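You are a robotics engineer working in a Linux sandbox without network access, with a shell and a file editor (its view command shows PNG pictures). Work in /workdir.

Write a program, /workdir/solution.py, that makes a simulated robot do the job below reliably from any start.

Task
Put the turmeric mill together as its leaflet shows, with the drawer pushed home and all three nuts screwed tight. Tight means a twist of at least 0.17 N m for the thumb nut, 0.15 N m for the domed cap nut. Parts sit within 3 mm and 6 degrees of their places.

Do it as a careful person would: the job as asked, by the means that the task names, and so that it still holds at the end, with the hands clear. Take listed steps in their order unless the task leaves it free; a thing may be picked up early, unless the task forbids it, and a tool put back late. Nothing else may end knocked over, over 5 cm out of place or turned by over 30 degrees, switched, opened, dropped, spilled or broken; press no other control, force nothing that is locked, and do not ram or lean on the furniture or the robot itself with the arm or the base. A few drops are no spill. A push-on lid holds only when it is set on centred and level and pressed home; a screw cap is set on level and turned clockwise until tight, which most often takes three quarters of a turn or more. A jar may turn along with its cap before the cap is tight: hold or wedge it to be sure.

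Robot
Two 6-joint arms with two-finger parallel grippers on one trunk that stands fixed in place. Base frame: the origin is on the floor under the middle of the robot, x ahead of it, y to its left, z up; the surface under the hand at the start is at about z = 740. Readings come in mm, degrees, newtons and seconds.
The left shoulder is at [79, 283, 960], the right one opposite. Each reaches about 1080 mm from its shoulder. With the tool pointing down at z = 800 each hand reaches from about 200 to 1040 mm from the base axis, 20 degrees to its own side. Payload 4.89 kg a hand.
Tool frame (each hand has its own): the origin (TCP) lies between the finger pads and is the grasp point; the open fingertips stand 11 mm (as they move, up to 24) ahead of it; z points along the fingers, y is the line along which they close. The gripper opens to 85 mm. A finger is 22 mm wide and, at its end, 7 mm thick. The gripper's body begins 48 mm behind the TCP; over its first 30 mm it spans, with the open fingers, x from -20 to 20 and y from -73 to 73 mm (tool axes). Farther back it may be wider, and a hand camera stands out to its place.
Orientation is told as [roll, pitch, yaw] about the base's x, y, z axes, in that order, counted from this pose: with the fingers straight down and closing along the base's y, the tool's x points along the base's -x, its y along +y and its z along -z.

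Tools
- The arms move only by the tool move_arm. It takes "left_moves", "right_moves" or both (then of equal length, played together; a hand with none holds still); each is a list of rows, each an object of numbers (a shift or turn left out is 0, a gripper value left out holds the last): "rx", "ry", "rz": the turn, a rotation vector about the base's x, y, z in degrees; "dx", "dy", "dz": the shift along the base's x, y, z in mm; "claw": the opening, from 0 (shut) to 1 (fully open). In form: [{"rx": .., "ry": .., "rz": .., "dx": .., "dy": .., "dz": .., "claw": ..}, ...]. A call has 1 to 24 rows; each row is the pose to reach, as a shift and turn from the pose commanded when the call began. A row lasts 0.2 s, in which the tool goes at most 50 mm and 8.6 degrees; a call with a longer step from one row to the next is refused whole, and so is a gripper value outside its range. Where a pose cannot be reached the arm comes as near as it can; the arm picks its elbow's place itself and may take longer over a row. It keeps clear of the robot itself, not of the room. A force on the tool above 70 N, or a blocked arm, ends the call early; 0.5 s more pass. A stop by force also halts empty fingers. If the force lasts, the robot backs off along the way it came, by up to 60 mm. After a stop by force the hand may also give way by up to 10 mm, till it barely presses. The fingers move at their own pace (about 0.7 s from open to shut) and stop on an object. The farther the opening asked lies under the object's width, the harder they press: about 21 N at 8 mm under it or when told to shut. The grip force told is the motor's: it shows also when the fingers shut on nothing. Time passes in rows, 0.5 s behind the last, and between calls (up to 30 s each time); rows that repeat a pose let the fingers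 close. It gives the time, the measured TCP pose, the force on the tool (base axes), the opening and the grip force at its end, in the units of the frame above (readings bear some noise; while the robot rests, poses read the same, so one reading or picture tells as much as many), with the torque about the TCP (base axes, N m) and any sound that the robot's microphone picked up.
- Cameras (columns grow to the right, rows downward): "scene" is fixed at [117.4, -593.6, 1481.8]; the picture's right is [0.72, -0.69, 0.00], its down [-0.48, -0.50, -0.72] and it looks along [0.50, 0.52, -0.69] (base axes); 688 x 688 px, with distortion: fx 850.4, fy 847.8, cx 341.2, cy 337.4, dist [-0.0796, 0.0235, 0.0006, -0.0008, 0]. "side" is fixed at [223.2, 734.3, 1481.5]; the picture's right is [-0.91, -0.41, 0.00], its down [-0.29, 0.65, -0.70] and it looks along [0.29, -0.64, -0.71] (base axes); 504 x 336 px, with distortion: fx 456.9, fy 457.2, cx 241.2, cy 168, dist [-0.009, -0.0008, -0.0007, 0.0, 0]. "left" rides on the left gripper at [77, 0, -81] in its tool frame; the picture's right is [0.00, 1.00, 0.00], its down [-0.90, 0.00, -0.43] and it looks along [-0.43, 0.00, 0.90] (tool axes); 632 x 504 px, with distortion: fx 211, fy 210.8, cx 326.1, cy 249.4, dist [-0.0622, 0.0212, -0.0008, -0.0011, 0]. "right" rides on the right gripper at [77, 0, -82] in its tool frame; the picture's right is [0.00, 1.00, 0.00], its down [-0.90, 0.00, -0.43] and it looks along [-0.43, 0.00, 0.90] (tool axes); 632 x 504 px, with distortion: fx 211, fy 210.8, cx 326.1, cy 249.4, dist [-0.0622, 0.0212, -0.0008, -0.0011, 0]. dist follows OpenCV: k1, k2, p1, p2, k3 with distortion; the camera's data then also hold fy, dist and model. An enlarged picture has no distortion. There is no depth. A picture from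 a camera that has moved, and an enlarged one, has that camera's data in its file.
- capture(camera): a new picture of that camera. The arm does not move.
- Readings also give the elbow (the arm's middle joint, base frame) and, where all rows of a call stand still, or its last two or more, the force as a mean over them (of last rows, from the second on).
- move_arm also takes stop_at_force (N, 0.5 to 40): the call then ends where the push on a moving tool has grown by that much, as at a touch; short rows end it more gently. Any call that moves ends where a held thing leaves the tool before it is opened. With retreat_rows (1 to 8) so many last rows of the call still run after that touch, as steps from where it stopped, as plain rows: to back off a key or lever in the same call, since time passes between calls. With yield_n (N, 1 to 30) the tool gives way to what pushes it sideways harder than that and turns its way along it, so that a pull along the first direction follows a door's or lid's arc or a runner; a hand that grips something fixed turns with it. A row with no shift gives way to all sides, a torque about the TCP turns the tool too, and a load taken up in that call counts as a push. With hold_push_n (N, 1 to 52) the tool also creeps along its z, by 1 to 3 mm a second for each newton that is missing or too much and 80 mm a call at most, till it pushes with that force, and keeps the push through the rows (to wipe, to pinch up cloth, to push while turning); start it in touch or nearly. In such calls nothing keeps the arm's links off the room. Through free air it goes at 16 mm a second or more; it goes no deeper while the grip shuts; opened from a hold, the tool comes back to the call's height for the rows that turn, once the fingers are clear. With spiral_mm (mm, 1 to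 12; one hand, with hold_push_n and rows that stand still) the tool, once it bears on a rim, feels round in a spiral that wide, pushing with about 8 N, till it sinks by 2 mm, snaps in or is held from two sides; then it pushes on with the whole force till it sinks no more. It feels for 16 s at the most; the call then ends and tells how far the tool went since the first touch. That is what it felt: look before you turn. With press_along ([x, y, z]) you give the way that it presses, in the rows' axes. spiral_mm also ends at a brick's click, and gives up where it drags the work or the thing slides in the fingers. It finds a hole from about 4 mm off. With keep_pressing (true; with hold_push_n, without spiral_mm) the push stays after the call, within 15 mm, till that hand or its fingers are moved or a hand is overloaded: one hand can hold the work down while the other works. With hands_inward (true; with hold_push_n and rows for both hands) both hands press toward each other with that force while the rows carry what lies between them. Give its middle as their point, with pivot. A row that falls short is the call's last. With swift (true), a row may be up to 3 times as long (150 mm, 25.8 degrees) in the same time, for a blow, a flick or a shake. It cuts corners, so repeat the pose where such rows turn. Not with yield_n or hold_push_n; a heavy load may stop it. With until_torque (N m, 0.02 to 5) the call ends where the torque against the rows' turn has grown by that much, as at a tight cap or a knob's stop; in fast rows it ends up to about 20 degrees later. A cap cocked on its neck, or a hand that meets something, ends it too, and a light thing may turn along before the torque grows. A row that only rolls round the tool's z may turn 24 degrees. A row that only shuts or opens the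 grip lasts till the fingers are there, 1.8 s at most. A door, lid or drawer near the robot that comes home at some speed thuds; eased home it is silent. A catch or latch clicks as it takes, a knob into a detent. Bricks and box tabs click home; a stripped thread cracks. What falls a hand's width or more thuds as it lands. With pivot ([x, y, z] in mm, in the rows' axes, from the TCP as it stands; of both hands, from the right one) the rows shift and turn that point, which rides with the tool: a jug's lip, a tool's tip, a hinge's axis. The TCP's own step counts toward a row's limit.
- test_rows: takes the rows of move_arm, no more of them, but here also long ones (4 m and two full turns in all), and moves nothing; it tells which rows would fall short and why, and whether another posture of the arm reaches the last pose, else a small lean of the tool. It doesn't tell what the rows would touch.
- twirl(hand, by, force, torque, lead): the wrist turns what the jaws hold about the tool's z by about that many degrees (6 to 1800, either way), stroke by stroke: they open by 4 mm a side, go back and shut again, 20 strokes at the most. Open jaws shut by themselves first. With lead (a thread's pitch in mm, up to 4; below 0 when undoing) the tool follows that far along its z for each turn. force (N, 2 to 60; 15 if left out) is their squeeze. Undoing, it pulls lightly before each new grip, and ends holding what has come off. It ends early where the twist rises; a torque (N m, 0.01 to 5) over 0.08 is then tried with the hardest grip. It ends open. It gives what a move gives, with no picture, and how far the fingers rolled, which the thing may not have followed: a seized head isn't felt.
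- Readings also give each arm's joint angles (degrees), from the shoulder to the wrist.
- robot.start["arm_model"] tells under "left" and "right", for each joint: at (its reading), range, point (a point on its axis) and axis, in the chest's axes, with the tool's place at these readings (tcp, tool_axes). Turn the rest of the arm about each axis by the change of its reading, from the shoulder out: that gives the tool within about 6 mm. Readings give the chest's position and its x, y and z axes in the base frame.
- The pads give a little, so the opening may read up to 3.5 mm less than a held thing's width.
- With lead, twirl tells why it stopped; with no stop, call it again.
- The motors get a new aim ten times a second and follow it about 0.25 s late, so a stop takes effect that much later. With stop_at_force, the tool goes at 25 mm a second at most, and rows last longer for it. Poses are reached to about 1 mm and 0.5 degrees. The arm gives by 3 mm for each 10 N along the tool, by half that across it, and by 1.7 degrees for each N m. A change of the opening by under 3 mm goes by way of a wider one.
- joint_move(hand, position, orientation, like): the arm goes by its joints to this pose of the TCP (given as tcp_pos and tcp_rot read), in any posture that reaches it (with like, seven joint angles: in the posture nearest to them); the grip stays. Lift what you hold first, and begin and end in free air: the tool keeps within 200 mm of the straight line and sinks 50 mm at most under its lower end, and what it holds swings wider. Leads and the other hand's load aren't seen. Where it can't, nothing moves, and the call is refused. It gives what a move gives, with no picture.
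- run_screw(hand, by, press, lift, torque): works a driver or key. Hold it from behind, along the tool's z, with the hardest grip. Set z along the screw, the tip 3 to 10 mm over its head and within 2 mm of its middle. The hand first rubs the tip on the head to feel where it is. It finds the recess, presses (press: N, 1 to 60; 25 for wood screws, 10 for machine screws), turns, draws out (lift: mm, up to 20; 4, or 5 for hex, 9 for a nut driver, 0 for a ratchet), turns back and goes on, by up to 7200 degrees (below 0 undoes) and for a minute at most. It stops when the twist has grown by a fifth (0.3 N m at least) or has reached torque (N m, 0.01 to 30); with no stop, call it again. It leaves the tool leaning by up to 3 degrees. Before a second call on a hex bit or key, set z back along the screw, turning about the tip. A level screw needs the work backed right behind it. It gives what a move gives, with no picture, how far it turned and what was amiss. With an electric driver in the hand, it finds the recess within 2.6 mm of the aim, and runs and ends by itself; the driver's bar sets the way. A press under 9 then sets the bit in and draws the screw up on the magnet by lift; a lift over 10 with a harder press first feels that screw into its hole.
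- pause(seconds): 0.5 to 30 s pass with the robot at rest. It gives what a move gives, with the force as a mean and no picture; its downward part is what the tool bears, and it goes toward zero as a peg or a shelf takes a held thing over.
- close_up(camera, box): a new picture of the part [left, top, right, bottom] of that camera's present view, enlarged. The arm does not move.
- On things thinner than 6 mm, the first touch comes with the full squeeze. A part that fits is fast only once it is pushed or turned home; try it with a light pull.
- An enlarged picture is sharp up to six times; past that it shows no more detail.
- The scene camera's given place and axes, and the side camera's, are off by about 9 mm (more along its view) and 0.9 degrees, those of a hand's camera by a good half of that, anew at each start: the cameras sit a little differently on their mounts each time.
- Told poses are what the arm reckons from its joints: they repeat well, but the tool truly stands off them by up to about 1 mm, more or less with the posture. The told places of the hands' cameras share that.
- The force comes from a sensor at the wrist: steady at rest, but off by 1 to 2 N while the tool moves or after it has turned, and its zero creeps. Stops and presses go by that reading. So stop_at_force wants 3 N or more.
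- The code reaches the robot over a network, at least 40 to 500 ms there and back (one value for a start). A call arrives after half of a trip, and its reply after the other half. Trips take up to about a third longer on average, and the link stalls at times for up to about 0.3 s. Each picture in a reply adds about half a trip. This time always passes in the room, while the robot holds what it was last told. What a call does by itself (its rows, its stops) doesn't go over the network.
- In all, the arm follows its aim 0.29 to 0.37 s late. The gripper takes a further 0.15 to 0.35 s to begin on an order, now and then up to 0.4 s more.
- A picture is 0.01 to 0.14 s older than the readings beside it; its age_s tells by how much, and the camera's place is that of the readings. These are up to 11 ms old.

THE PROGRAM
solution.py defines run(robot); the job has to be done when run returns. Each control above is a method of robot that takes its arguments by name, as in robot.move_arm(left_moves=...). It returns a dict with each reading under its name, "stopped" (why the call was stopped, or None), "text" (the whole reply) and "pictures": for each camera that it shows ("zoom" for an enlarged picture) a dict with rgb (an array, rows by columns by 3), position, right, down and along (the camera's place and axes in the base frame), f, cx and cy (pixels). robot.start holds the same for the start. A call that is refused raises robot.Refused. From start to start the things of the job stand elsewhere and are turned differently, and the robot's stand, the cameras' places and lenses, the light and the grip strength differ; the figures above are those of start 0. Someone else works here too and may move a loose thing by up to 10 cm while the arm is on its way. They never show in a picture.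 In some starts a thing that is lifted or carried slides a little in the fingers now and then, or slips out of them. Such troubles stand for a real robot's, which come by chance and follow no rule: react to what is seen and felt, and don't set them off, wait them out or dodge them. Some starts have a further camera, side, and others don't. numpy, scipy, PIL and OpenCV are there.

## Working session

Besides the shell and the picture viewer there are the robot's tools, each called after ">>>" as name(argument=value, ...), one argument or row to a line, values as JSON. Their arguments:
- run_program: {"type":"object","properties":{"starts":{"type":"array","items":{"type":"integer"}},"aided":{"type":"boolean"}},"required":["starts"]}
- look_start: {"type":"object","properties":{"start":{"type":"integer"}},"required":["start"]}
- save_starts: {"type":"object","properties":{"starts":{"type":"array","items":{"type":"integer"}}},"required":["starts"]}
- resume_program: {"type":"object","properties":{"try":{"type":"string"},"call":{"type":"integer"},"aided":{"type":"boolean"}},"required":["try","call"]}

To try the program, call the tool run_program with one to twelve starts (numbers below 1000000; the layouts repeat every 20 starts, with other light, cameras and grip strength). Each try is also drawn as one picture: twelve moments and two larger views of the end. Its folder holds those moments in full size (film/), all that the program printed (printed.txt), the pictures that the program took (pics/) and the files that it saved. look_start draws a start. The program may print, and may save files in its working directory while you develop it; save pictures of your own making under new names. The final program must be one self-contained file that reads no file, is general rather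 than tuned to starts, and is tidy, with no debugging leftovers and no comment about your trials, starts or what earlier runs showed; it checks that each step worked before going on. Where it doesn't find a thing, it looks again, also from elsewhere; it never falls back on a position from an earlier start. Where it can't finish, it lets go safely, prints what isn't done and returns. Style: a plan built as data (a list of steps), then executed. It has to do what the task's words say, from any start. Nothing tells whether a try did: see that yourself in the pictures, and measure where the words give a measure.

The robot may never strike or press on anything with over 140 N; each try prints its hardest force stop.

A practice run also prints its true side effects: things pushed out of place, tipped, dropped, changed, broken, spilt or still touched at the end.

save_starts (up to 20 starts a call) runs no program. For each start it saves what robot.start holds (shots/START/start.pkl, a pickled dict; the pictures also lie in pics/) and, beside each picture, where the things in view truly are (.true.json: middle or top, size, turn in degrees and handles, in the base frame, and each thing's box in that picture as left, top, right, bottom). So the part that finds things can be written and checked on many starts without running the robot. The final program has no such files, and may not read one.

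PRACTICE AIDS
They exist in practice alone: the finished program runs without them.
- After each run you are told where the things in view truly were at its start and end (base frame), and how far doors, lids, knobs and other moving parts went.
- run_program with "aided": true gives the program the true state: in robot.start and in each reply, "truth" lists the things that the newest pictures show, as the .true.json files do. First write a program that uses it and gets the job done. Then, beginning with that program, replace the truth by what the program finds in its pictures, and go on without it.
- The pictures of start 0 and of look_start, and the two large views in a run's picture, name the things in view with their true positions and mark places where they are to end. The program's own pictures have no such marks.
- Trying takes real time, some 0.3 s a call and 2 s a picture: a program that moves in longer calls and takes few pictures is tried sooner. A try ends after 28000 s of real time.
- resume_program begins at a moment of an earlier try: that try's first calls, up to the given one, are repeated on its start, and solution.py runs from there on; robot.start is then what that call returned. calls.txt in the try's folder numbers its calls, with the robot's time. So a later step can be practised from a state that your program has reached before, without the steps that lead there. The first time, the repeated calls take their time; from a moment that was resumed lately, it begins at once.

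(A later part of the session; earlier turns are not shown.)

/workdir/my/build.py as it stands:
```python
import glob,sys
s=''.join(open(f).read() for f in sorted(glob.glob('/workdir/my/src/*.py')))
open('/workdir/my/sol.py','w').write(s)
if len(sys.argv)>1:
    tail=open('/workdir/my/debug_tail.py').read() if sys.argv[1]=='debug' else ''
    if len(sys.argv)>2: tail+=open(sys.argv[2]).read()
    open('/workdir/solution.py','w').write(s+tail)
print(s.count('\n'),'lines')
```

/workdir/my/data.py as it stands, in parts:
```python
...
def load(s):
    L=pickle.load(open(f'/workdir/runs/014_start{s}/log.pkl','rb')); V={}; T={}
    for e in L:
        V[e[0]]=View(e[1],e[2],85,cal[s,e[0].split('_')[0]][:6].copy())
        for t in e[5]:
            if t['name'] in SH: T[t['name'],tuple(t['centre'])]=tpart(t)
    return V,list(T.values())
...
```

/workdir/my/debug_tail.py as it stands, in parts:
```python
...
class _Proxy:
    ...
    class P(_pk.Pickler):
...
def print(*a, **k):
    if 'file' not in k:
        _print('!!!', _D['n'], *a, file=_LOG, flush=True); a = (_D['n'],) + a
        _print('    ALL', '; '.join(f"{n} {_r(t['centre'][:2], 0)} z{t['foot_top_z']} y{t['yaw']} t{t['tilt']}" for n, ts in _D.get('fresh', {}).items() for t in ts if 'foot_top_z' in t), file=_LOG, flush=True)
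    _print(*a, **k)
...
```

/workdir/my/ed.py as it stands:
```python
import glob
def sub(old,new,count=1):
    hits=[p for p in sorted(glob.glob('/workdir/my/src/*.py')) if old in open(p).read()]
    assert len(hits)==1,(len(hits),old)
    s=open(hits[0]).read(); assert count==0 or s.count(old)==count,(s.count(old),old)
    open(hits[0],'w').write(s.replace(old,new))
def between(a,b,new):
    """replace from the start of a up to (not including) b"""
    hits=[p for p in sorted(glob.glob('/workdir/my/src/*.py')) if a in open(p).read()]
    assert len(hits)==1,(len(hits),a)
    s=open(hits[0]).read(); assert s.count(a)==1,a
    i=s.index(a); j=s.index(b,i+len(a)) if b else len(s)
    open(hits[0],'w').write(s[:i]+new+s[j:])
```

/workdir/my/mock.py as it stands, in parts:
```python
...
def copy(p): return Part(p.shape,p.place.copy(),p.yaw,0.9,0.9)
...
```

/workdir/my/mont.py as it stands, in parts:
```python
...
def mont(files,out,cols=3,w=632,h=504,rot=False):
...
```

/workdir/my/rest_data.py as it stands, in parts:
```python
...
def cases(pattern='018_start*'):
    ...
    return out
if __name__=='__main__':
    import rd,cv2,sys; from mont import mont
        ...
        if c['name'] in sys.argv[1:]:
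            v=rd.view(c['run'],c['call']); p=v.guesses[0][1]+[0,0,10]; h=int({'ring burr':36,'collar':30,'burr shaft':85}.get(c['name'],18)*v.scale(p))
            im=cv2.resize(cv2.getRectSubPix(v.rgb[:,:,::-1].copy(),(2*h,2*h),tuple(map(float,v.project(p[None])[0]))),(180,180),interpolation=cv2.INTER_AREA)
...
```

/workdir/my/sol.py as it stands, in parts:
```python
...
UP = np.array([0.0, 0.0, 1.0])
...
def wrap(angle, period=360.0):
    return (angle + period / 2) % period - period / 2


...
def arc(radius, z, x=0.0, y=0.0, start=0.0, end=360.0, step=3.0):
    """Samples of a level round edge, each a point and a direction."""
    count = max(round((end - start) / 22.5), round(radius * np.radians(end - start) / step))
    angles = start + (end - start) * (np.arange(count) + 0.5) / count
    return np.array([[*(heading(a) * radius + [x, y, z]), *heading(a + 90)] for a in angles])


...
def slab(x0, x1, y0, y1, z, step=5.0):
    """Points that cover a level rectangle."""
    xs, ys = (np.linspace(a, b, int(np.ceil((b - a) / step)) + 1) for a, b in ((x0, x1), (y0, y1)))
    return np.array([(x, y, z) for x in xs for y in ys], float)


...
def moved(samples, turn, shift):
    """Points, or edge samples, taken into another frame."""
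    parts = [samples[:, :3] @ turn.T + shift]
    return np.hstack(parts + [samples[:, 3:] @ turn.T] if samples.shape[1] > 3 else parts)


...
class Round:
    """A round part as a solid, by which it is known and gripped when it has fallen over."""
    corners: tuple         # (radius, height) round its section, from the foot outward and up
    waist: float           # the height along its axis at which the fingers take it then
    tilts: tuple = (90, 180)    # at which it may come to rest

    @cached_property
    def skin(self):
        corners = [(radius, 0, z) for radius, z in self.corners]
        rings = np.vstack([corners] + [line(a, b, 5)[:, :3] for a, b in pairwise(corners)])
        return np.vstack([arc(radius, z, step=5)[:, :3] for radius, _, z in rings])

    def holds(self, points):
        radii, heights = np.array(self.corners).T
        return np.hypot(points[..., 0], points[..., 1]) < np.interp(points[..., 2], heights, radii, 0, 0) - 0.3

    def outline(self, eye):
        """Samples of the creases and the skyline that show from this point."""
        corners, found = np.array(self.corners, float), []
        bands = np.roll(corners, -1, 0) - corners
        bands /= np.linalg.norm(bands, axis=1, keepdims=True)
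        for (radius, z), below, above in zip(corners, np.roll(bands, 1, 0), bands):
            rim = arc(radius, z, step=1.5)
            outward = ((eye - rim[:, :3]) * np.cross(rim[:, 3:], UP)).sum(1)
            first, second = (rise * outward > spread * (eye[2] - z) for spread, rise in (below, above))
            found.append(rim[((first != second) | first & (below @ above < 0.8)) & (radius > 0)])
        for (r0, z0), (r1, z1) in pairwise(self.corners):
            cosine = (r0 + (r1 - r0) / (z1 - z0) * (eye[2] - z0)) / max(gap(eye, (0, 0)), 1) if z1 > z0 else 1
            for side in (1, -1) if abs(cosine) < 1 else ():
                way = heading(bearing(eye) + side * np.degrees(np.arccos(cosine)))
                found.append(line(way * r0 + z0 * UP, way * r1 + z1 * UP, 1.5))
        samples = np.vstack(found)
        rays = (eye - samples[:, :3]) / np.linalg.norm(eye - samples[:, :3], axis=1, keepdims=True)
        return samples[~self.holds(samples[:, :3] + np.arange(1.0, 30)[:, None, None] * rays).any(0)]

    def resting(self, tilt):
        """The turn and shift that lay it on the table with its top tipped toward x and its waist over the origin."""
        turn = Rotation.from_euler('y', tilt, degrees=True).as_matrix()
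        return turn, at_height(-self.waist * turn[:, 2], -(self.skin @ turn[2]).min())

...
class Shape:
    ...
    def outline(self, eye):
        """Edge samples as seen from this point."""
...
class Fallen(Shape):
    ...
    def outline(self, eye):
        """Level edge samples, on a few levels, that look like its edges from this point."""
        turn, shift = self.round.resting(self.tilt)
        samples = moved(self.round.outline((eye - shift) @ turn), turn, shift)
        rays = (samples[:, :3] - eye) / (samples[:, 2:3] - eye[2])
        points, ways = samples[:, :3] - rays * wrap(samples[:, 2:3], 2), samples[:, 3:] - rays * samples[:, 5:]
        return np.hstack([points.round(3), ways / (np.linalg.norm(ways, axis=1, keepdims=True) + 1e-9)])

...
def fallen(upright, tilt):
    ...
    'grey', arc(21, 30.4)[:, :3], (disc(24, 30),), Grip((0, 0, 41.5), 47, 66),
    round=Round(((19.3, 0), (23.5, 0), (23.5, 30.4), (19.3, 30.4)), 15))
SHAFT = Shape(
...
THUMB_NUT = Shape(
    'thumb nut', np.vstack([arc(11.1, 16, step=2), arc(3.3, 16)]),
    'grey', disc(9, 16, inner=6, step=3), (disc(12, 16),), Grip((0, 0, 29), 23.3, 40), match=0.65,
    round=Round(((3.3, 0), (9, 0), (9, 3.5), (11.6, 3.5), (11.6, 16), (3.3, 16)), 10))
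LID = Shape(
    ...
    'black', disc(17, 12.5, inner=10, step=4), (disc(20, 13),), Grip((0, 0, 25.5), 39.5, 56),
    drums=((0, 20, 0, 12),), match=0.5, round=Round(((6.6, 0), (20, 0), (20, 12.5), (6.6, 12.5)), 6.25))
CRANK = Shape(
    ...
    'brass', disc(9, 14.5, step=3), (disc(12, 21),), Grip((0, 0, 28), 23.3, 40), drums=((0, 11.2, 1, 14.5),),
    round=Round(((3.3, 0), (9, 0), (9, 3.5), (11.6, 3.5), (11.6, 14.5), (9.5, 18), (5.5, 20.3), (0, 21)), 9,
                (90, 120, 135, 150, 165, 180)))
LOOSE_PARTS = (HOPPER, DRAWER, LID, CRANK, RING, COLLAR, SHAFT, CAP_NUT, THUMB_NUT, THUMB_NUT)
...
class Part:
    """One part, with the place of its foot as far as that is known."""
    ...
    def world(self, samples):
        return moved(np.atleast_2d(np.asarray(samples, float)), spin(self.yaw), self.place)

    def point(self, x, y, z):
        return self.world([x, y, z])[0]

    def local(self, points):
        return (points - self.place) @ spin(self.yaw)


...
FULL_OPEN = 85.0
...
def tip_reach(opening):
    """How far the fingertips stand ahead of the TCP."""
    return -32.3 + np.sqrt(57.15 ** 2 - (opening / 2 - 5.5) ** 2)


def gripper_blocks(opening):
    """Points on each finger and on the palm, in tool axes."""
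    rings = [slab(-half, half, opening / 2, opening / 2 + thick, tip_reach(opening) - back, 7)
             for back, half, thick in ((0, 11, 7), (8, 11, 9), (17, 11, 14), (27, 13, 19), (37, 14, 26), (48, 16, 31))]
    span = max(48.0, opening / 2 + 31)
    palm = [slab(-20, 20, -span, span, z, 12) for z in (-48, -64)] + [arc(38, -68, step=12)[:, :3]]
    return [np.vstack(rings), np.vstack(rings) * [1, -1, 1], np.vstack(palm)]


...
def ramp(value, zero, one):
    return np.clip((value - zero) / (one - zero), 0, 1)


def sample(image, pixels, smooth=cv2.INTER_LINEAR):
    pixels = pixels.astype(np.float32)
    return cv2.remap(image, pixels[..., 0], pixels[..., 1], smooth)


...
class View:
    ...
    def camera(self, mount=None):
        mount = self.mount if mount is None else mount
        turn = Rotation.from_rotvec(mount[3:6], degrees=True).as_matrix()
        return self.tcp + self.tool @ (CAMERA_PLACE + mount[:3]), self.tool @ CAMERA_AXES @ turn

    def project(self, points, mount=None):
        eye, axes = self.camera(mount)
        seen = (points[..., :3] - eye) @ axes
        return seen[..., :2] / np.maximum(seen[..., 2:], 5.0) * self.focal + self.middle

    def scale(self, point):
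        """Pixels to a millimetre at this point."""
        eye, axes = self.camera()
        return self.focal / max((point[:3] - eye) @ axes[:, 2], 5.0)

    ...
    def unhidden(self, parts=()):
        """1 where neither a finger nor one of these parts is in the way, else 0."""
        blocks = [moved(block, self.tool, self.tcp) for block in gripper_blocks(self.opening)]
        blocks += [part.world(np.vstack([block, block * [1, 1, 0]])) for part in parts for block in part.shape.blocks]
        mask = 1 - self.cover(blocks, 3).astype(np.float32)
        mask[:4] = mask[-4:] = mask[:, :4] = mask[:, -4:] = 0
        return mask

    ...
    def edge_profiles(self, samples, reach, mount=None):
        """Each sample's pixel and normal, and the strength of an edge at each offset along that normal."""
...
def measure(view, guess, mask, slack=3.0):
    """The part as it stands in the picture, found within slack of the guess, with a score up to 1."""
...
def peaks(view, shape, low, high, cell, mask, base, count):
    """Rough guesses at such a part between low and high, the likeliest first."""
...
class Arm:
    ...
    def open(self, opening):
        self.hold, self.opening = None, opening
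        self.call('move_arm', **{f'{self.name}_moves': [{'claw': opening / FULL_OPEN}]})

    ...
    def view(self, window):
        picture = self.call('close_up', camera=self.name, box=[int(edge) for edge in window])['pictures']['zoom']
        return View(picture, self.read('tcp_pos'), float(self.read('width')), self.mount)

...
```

View /workdir/my/a.jpg

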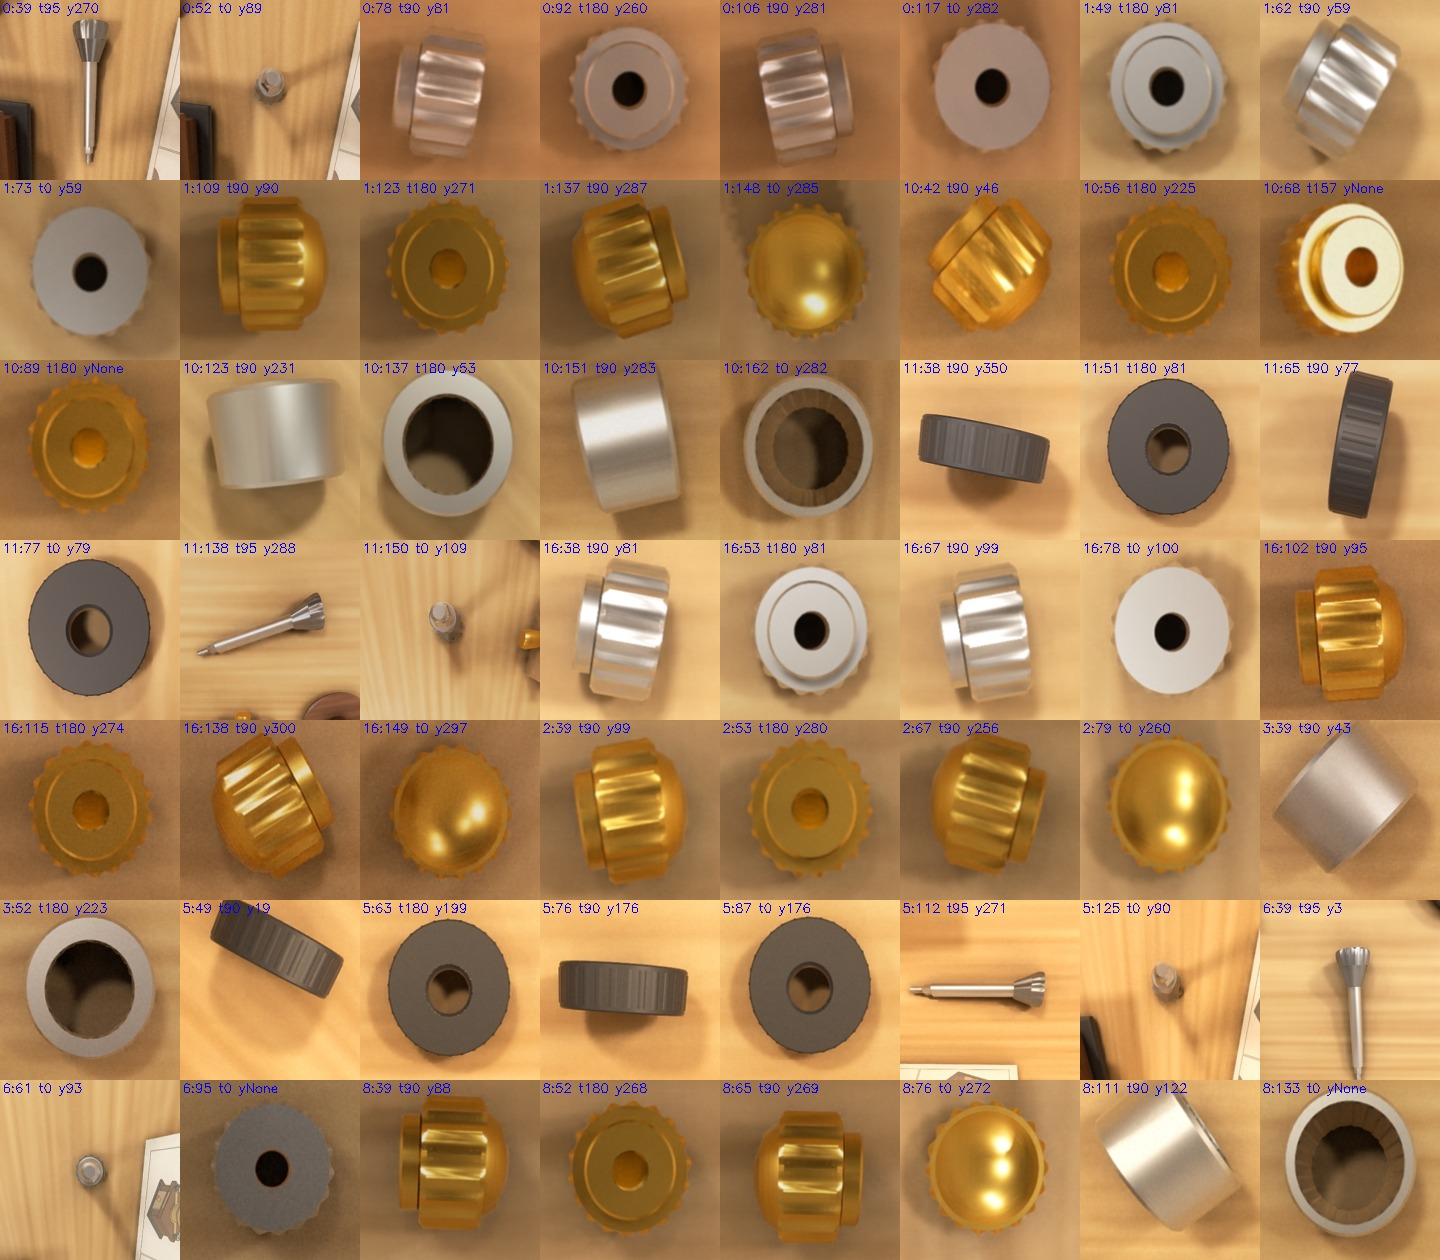

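```bash
cd /workdir/my; cat > t14.py <<'EOF'
import sys,time,pickle; from sol import *; import sol,rd; from mont import mont; from rest_data import cases; from t13 import draw
SH={s.name:s for s in LOOSE_PARTS}
L=[]
for run,c,name,tilt,yaw in (('018_start16',53,'thumb nut',180,0),('018_start16',38,'thumb nut',90,81),('018_start8',52,'cap nut',180,0),('018_start8',39,'cap nut',90,88),('018_start10',68,'cap nut',157,180),('018_start3',52,'ring burr',180,0),('018_start3',39,'ring burr',90,43),('018_start5',112,'burr shaft',95.3,271)):
    v=rd.view(run,c); g=v.guesses[-1][1]; s=fallen(SH[name],tilt)
    p=max((measure(v,Part(s,g,y),v.unhidden(),4) for y in ([yaw] if tilt!=157 else range(0,360,30))),key=lambda p:p.clarity)
    im=v.rgb[:,:,::-1].copy(); o=p.world(p.shape.outline(p.local(v.camera()[0])))
    c0=v.project(p.place[None]+10*UP)[0]; h=int(p.shape.radius*1.2*v.scale(p.place)); k=360/(2*h)
    im=cv2.warpAffine(im,np.array([[k,0,180-k*c0[0]],[0,k,180-k*c0[1]]]),(360,360),flags=cv2.INTER_CUBIC)
    for q in (v.project(o)-c0)*k+180: cv2.circle(im,tuple(np.round(q*8).astype(int)),10,(255,0,0),-1,cv2.LINE_AA,3)
    cv2.putText(im,f'{p.clarity:.2f} {k*v.scale(p.place+12*UP):.1f}px/mm',(3,16),0,0.5,(0,0,255),1); L.append(im)
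mont(L,'a.jpg',4,360,360)
EOF
python3 t14.py
```

```text
(no output)
```

View /workdir/my/a.jpg

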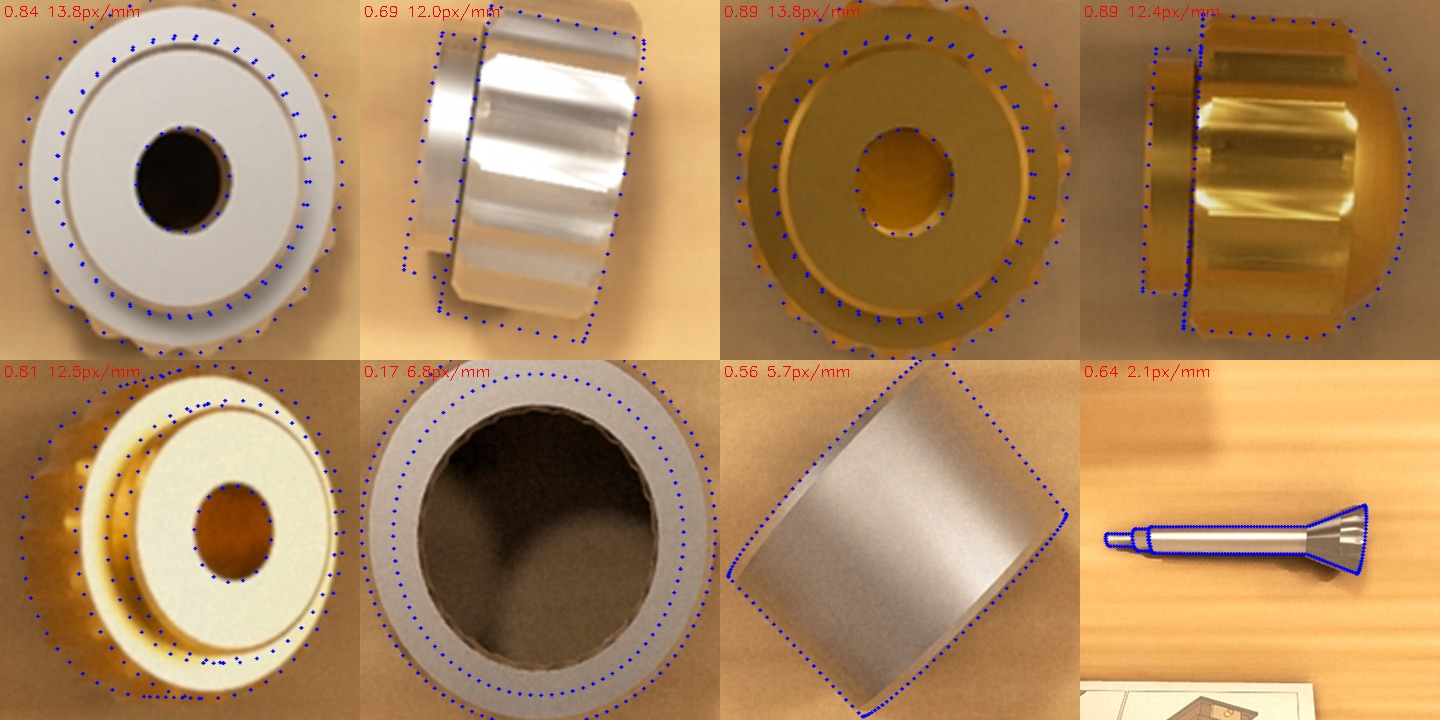

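```bash
cd /workdir/my; cat > e2.py <<'EOF'
from ed import *
sub('''    def outline(self, eye):
        """Samples of the creases and the skyline that show from this point."""''','''    def creases(self, eye):
        """Samples of the edges and the skyline that show from this point."""''')
sub('''    def resting(self, tilt):''','''    def outline(self, eye, tilt):
        """Level edge samples, on a few levels, that look from this point like its edges when it rests at this tilt."""
        turn, shift = self.resting(tilt)
        samples = moved(self.creases((eye - shift) @ turn), turn, shift)
        rays = (samples[:, :3] - eye) / (samples[:, 2:3] - eye[2])
        points, ways = samples[:, :3] - rays * wrap(samples[:, 2:3], 2), samples[:, 3:] - rays * samples[:, 5:]
        return np.hstack([points.round(3), ways / (np.linalg.norm(ways, axis=1, keepdims=True) + 1e-9)])

    def resting(self, tilt):''')
between('''        """Level edge samples, on a few levels, that look like its edges from this point."""''','''    @cached_property
    def next_tilt''','''        return self.round.outline(eye, self.tilt)

''')
sub("Round(((19.3, 0), (23.5, 0), (23.5, 30.4), (19.3, 30.4)), 15)","Round(((16, 0), (22.6, 0), (23.8, 1.3), (23.8, 29.1), (22.6, 30.4), (19.3, 30.4)), 15)")
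sub("((3.3, 0), (9, 0), (9, 3.5), (11.6, 3.5), (11.6, 16), (3.3, 16))","((3.3, 0), (8.4, 0), (8.4, 3.5), (11.3, 3.5), (11.3, 16), (3.3, 16))")
sub("((3.3, 0), (9, 0), (9, 3.5), (11.6, 3.5), (11.6, 14.5), (9.5, 18), (5.5, 20.3), (0, 21))","((3.3, 0), (8.4, 0), (8.4, 3.5), (11.3, 3.5), (11.3, 15), (9, 18.3), (5, 20.3), (0, 21))")
sub("(6.6, 12.5)), 6.25))","(6.6, 12.5)), 6.25, (90,)))")
sub('''    span = max(48.0, opening / 2 + 31)
    palm = [slab(-20, 20, -span, span, z, 12) for z in (-48, -64)] + [arc(38, -68, step=12)[:, :3]]
''','''    span = 63 + 10 * opening / FULL_OPEN
    rings.append(slab(-18, 18, opening / 2, (opening / 2 + 31 + span) / 2 + 3, tip_reach(opening) - 60, 7))
    palm = [slab(-20, 20, -span, span, z, 12) for z in (-48, -63, -78)] + [arc(38, -68, step=12)[:, :3]]
''')
EOF
python3 e2.py; python3 build.py; cat > t15.py <<'EOF'
import sys,time,pickle; from sol import *; import sol,rd; from rest_data import cases
from multiprocessing import Pool
SH={s.name:s for s in LOOSE_PARTS}
def feats(view,p,mask):
    o=p.world(p.shape.round.outline(p.local(view.camera()[0]),p.shape.tilt))
    slack=max(0.5*view.scale(o.mean(0)),1.)
    px,_,off,st=view.edge_profiles(o,3*slack)
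    o2=o.copy(); o2[:,3:]=np.cross(o[:,3:],UP); st2=view.edge_profiles(o2,3*slack)[3]
    k=np.abs(off)<=slack
    return st[:,k].max(1),st.max(1),st2[:,k].max(1),st[:,np.abs(off)>2*slack].mean(1),sample(mask,px[None])[0]
def one(c):
    v=rd.view(c['run'],c['call']); sh=SH[c['name']]; near=v.guesses[-1][1]+[3,-2,0]; mask=v.unhidden(); F=[]; t=time.time()
    for rest in sh.rests:
        for g in peaks(v,rest,near[:2]-rest.radius-5,near[:2]+rest.radius+5,1.0,mask,near[2],2):
            p=measure(v,g,mask); F.append((rest.tilt,p.yaw,p.place,g.score,p.score,p.clarity,feats(v,p,mask)))
    c['F']=F; c['time']=time.time()-t; return c
if __name__=='__main__':
    with Pool(2) as P: C=P.map(one,cases())
    pickle.dump(C,open('rest.pkl','wb')); print(max(c['time'] for c in C))
EOF
OMP_NUM_THREADS=1 python3 t15.py; cat > t16.py <<'EOF'
import pickle,numpy as np,sys; from sol import *
C=pickle.load(open('rest.pkl','rb'))
def right(c,f):
    if c['name']=='collar' and c['tilt']==180: return f[0]==0
    if abs(f[0]-c['tilt'])>16: return False
    if c['yaw'] is None or c['tilt'] in(0,180): return True
    return abs(wrap(f[1]-c['yaw'],180 if c['name'] in('collar','ring burr') else 360))<15
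def crit(kind,b):
    def fn(f):
        near,top,across,far,seen=f[6]
        s={'old':ramp(near,.01,.04)*ramp(near/(top+1e-6),.3,.8),
           'ori':ramp(near,.008,.025)*ramp(near/(across+1e-6),1,2),
           'ori2':(near**2-across**2)/(near**2+across**2+.015**2),
           'both':ramp(near,.008,.025)*ramp(near/(across+1e-6),1,2)*ramp(near/(far+1e-6),1,2)}[kind]
        return ((s-b)*seen).sum()/np.sqrt(max(len(g[6][0]) for g in cur['F']))
    return fn
for kind in('old','ori','ori2','both'):
  for b in(.2,.3,.4,.5):
    fn=crit(kind,b); M=[]
    for cur in C:
        a=max([fn(f) for f in cur['F'] if right(cur,f)],default=-9); w=max([fn(f) for f in cur['F'] if not right(cur,f)],default=-9); M.append((round(a-w,1),cur['run'][9:]+':'+str(cur['call']),cur['name'][:4],cur['tilt']))
    print(kind,b,' '.join(f'{m[0]}/{m[1]}/{m[2]}{m[3]}' for m in sorted(M)[:7]))
EOF
python3 t16.py
```

```text
1827 lines
2.631300449371338
old 0.2 -13.9/10:42/cap 90 -13.7/2:67/cap 90 -2.3/16:149/cap 0 -2.0/8:65/cap 90 -2.0/8:76/cap 0 -1.8/1:148/cap 0 -1.6/2:79/cap 0
old 0.3 -12.7/10:42/cap 90 -12.5/2:67/cap 90 -1.9/8:65/cap 90 -1.4/16:149/cap 0 -1.1/8:76/cap 0 -1.0/1:62/thum90 -0.9/16:67/thum90
old 0.4 -11.4/10:42/cap 90 -11.3/2:67/cap 90 -1.9/8:65/cap 90 -0.6/16:149/cap 0 -0.5/16:67/thum90 -0.5/1:62/thum90 -0.3/0:52/burr0
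old 0.5 -10.2/10:42/cap 90 -10.1/2:67/cap 90 -1.9/8:65/cap 90 -0.1/1:62/thum90 -0.0/16:67/thum90 0.2/16:149/cap 0 0.3/0:52/burr0
ori 0.2 -15.2/10:42/cap 90 -14.9/2:67/cap 90 -3.7/8:65/cap 90 -3.4/1:148/cap 0 -3.2/16:149/cap 0 -3.2/8:76/cap 0 -3.1/2:79/cap 0
ori 0.3 -14.0/10:42/cap 90 -13.6/2:67/cap 90 -3.7/8:65/cap 90 -2.5/1:148/cap 0 -2.3/16:149/cap 0 -2.3/8:76/cap 0 -2.2/2:79/cap 0
ori 0.4 -12.8/10:42/cap 90 -12.4/2:67/cap 90 -3.6/8:65/cap 90 -1.6/1:148/cap 0 -1.5/8:76/cap 0 -1.4/16:149/cap 0 -1.4/2:79/cap 0
ori 0.5 -11.5/10:42/cap 90 -11.2/2:67/cap 90 -3.6/8:65/cap 90 -0.8/1:148/cap 0 -0.6/16:149/cap 0 -0.6/8:76/cap 0 -0.5/2:79/cap 0
ori2 0.2 -13.1/10:42/cap 90 -12.9/2:67/cap 90 -3.1/8:65/cap 90 -2.4/1:148/cap 0 -2.4/8:76/cap 0 -2.1/2:79/cap 0 -1.7/16:149/cap 0
ori2 0.3 -11.9/10:42/cap 90 -11.7/2:67/cap 90 -3.1/8:65/cap 90 -1.5/1:148/cap 0 -1.5/8:76/cap 0 -1.2/2:79/cap 0 -0.8/16:149/cap 0
ori2 0.4 -10.7/10:42/cap 90 -10.5/2:67/cap 90 -3.1/8:65/cap 90 -0.6/1:148/cap 0 -0.6/8:76/cap 0 -0.4/2:79/cap 0 0.1/16:149/cap 0
ori2 0.5 -9.5/10:42/cap 90 -9.5/2:67/cap 90 -3.1/8:65/cap 90 0.2/8:76/cap 0 0.3/1:148/cap 0 0.4/2:79/cap 0 0.6/16:149/cap 0
both 0.2 -13.4/10:42/cap 90 -13.4/2:67/cap 90 -2.1/8:65/cap 90 -2.0/1:148/cap 0 -1.6/16:149/cap 0 -1.4/2:79/cap 0 -1.2/8:76/cap 0
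both 0.3 -12.2/10:42/cap 90 -12.2/2:67/cap 90 -2.1/8:65/cap 90 -1.1/1:148/cap 0 -0.7/16:149/cap 0 -0.5/1:62/thum90 -0.5/2:79/cap 0
both 0.4 -11.0/10:42/cap 90 -11.0/2:67/cap 90 -2.0/8:65/cap 90 -0.2/1:148/cap 0 -0.1/1:62/thum90 0.1/16:149/cap 0 0.3/6:61/burr0
both 0.5 -9.7/10:42/cap 90 -9.7/2:67/cap 90 -2.0/8:65/cap 90 0.3/1:62/thum90 0.6/1:148/cap 0 0.7/16:149/cap 0 0.9/2:79/cap 0
```

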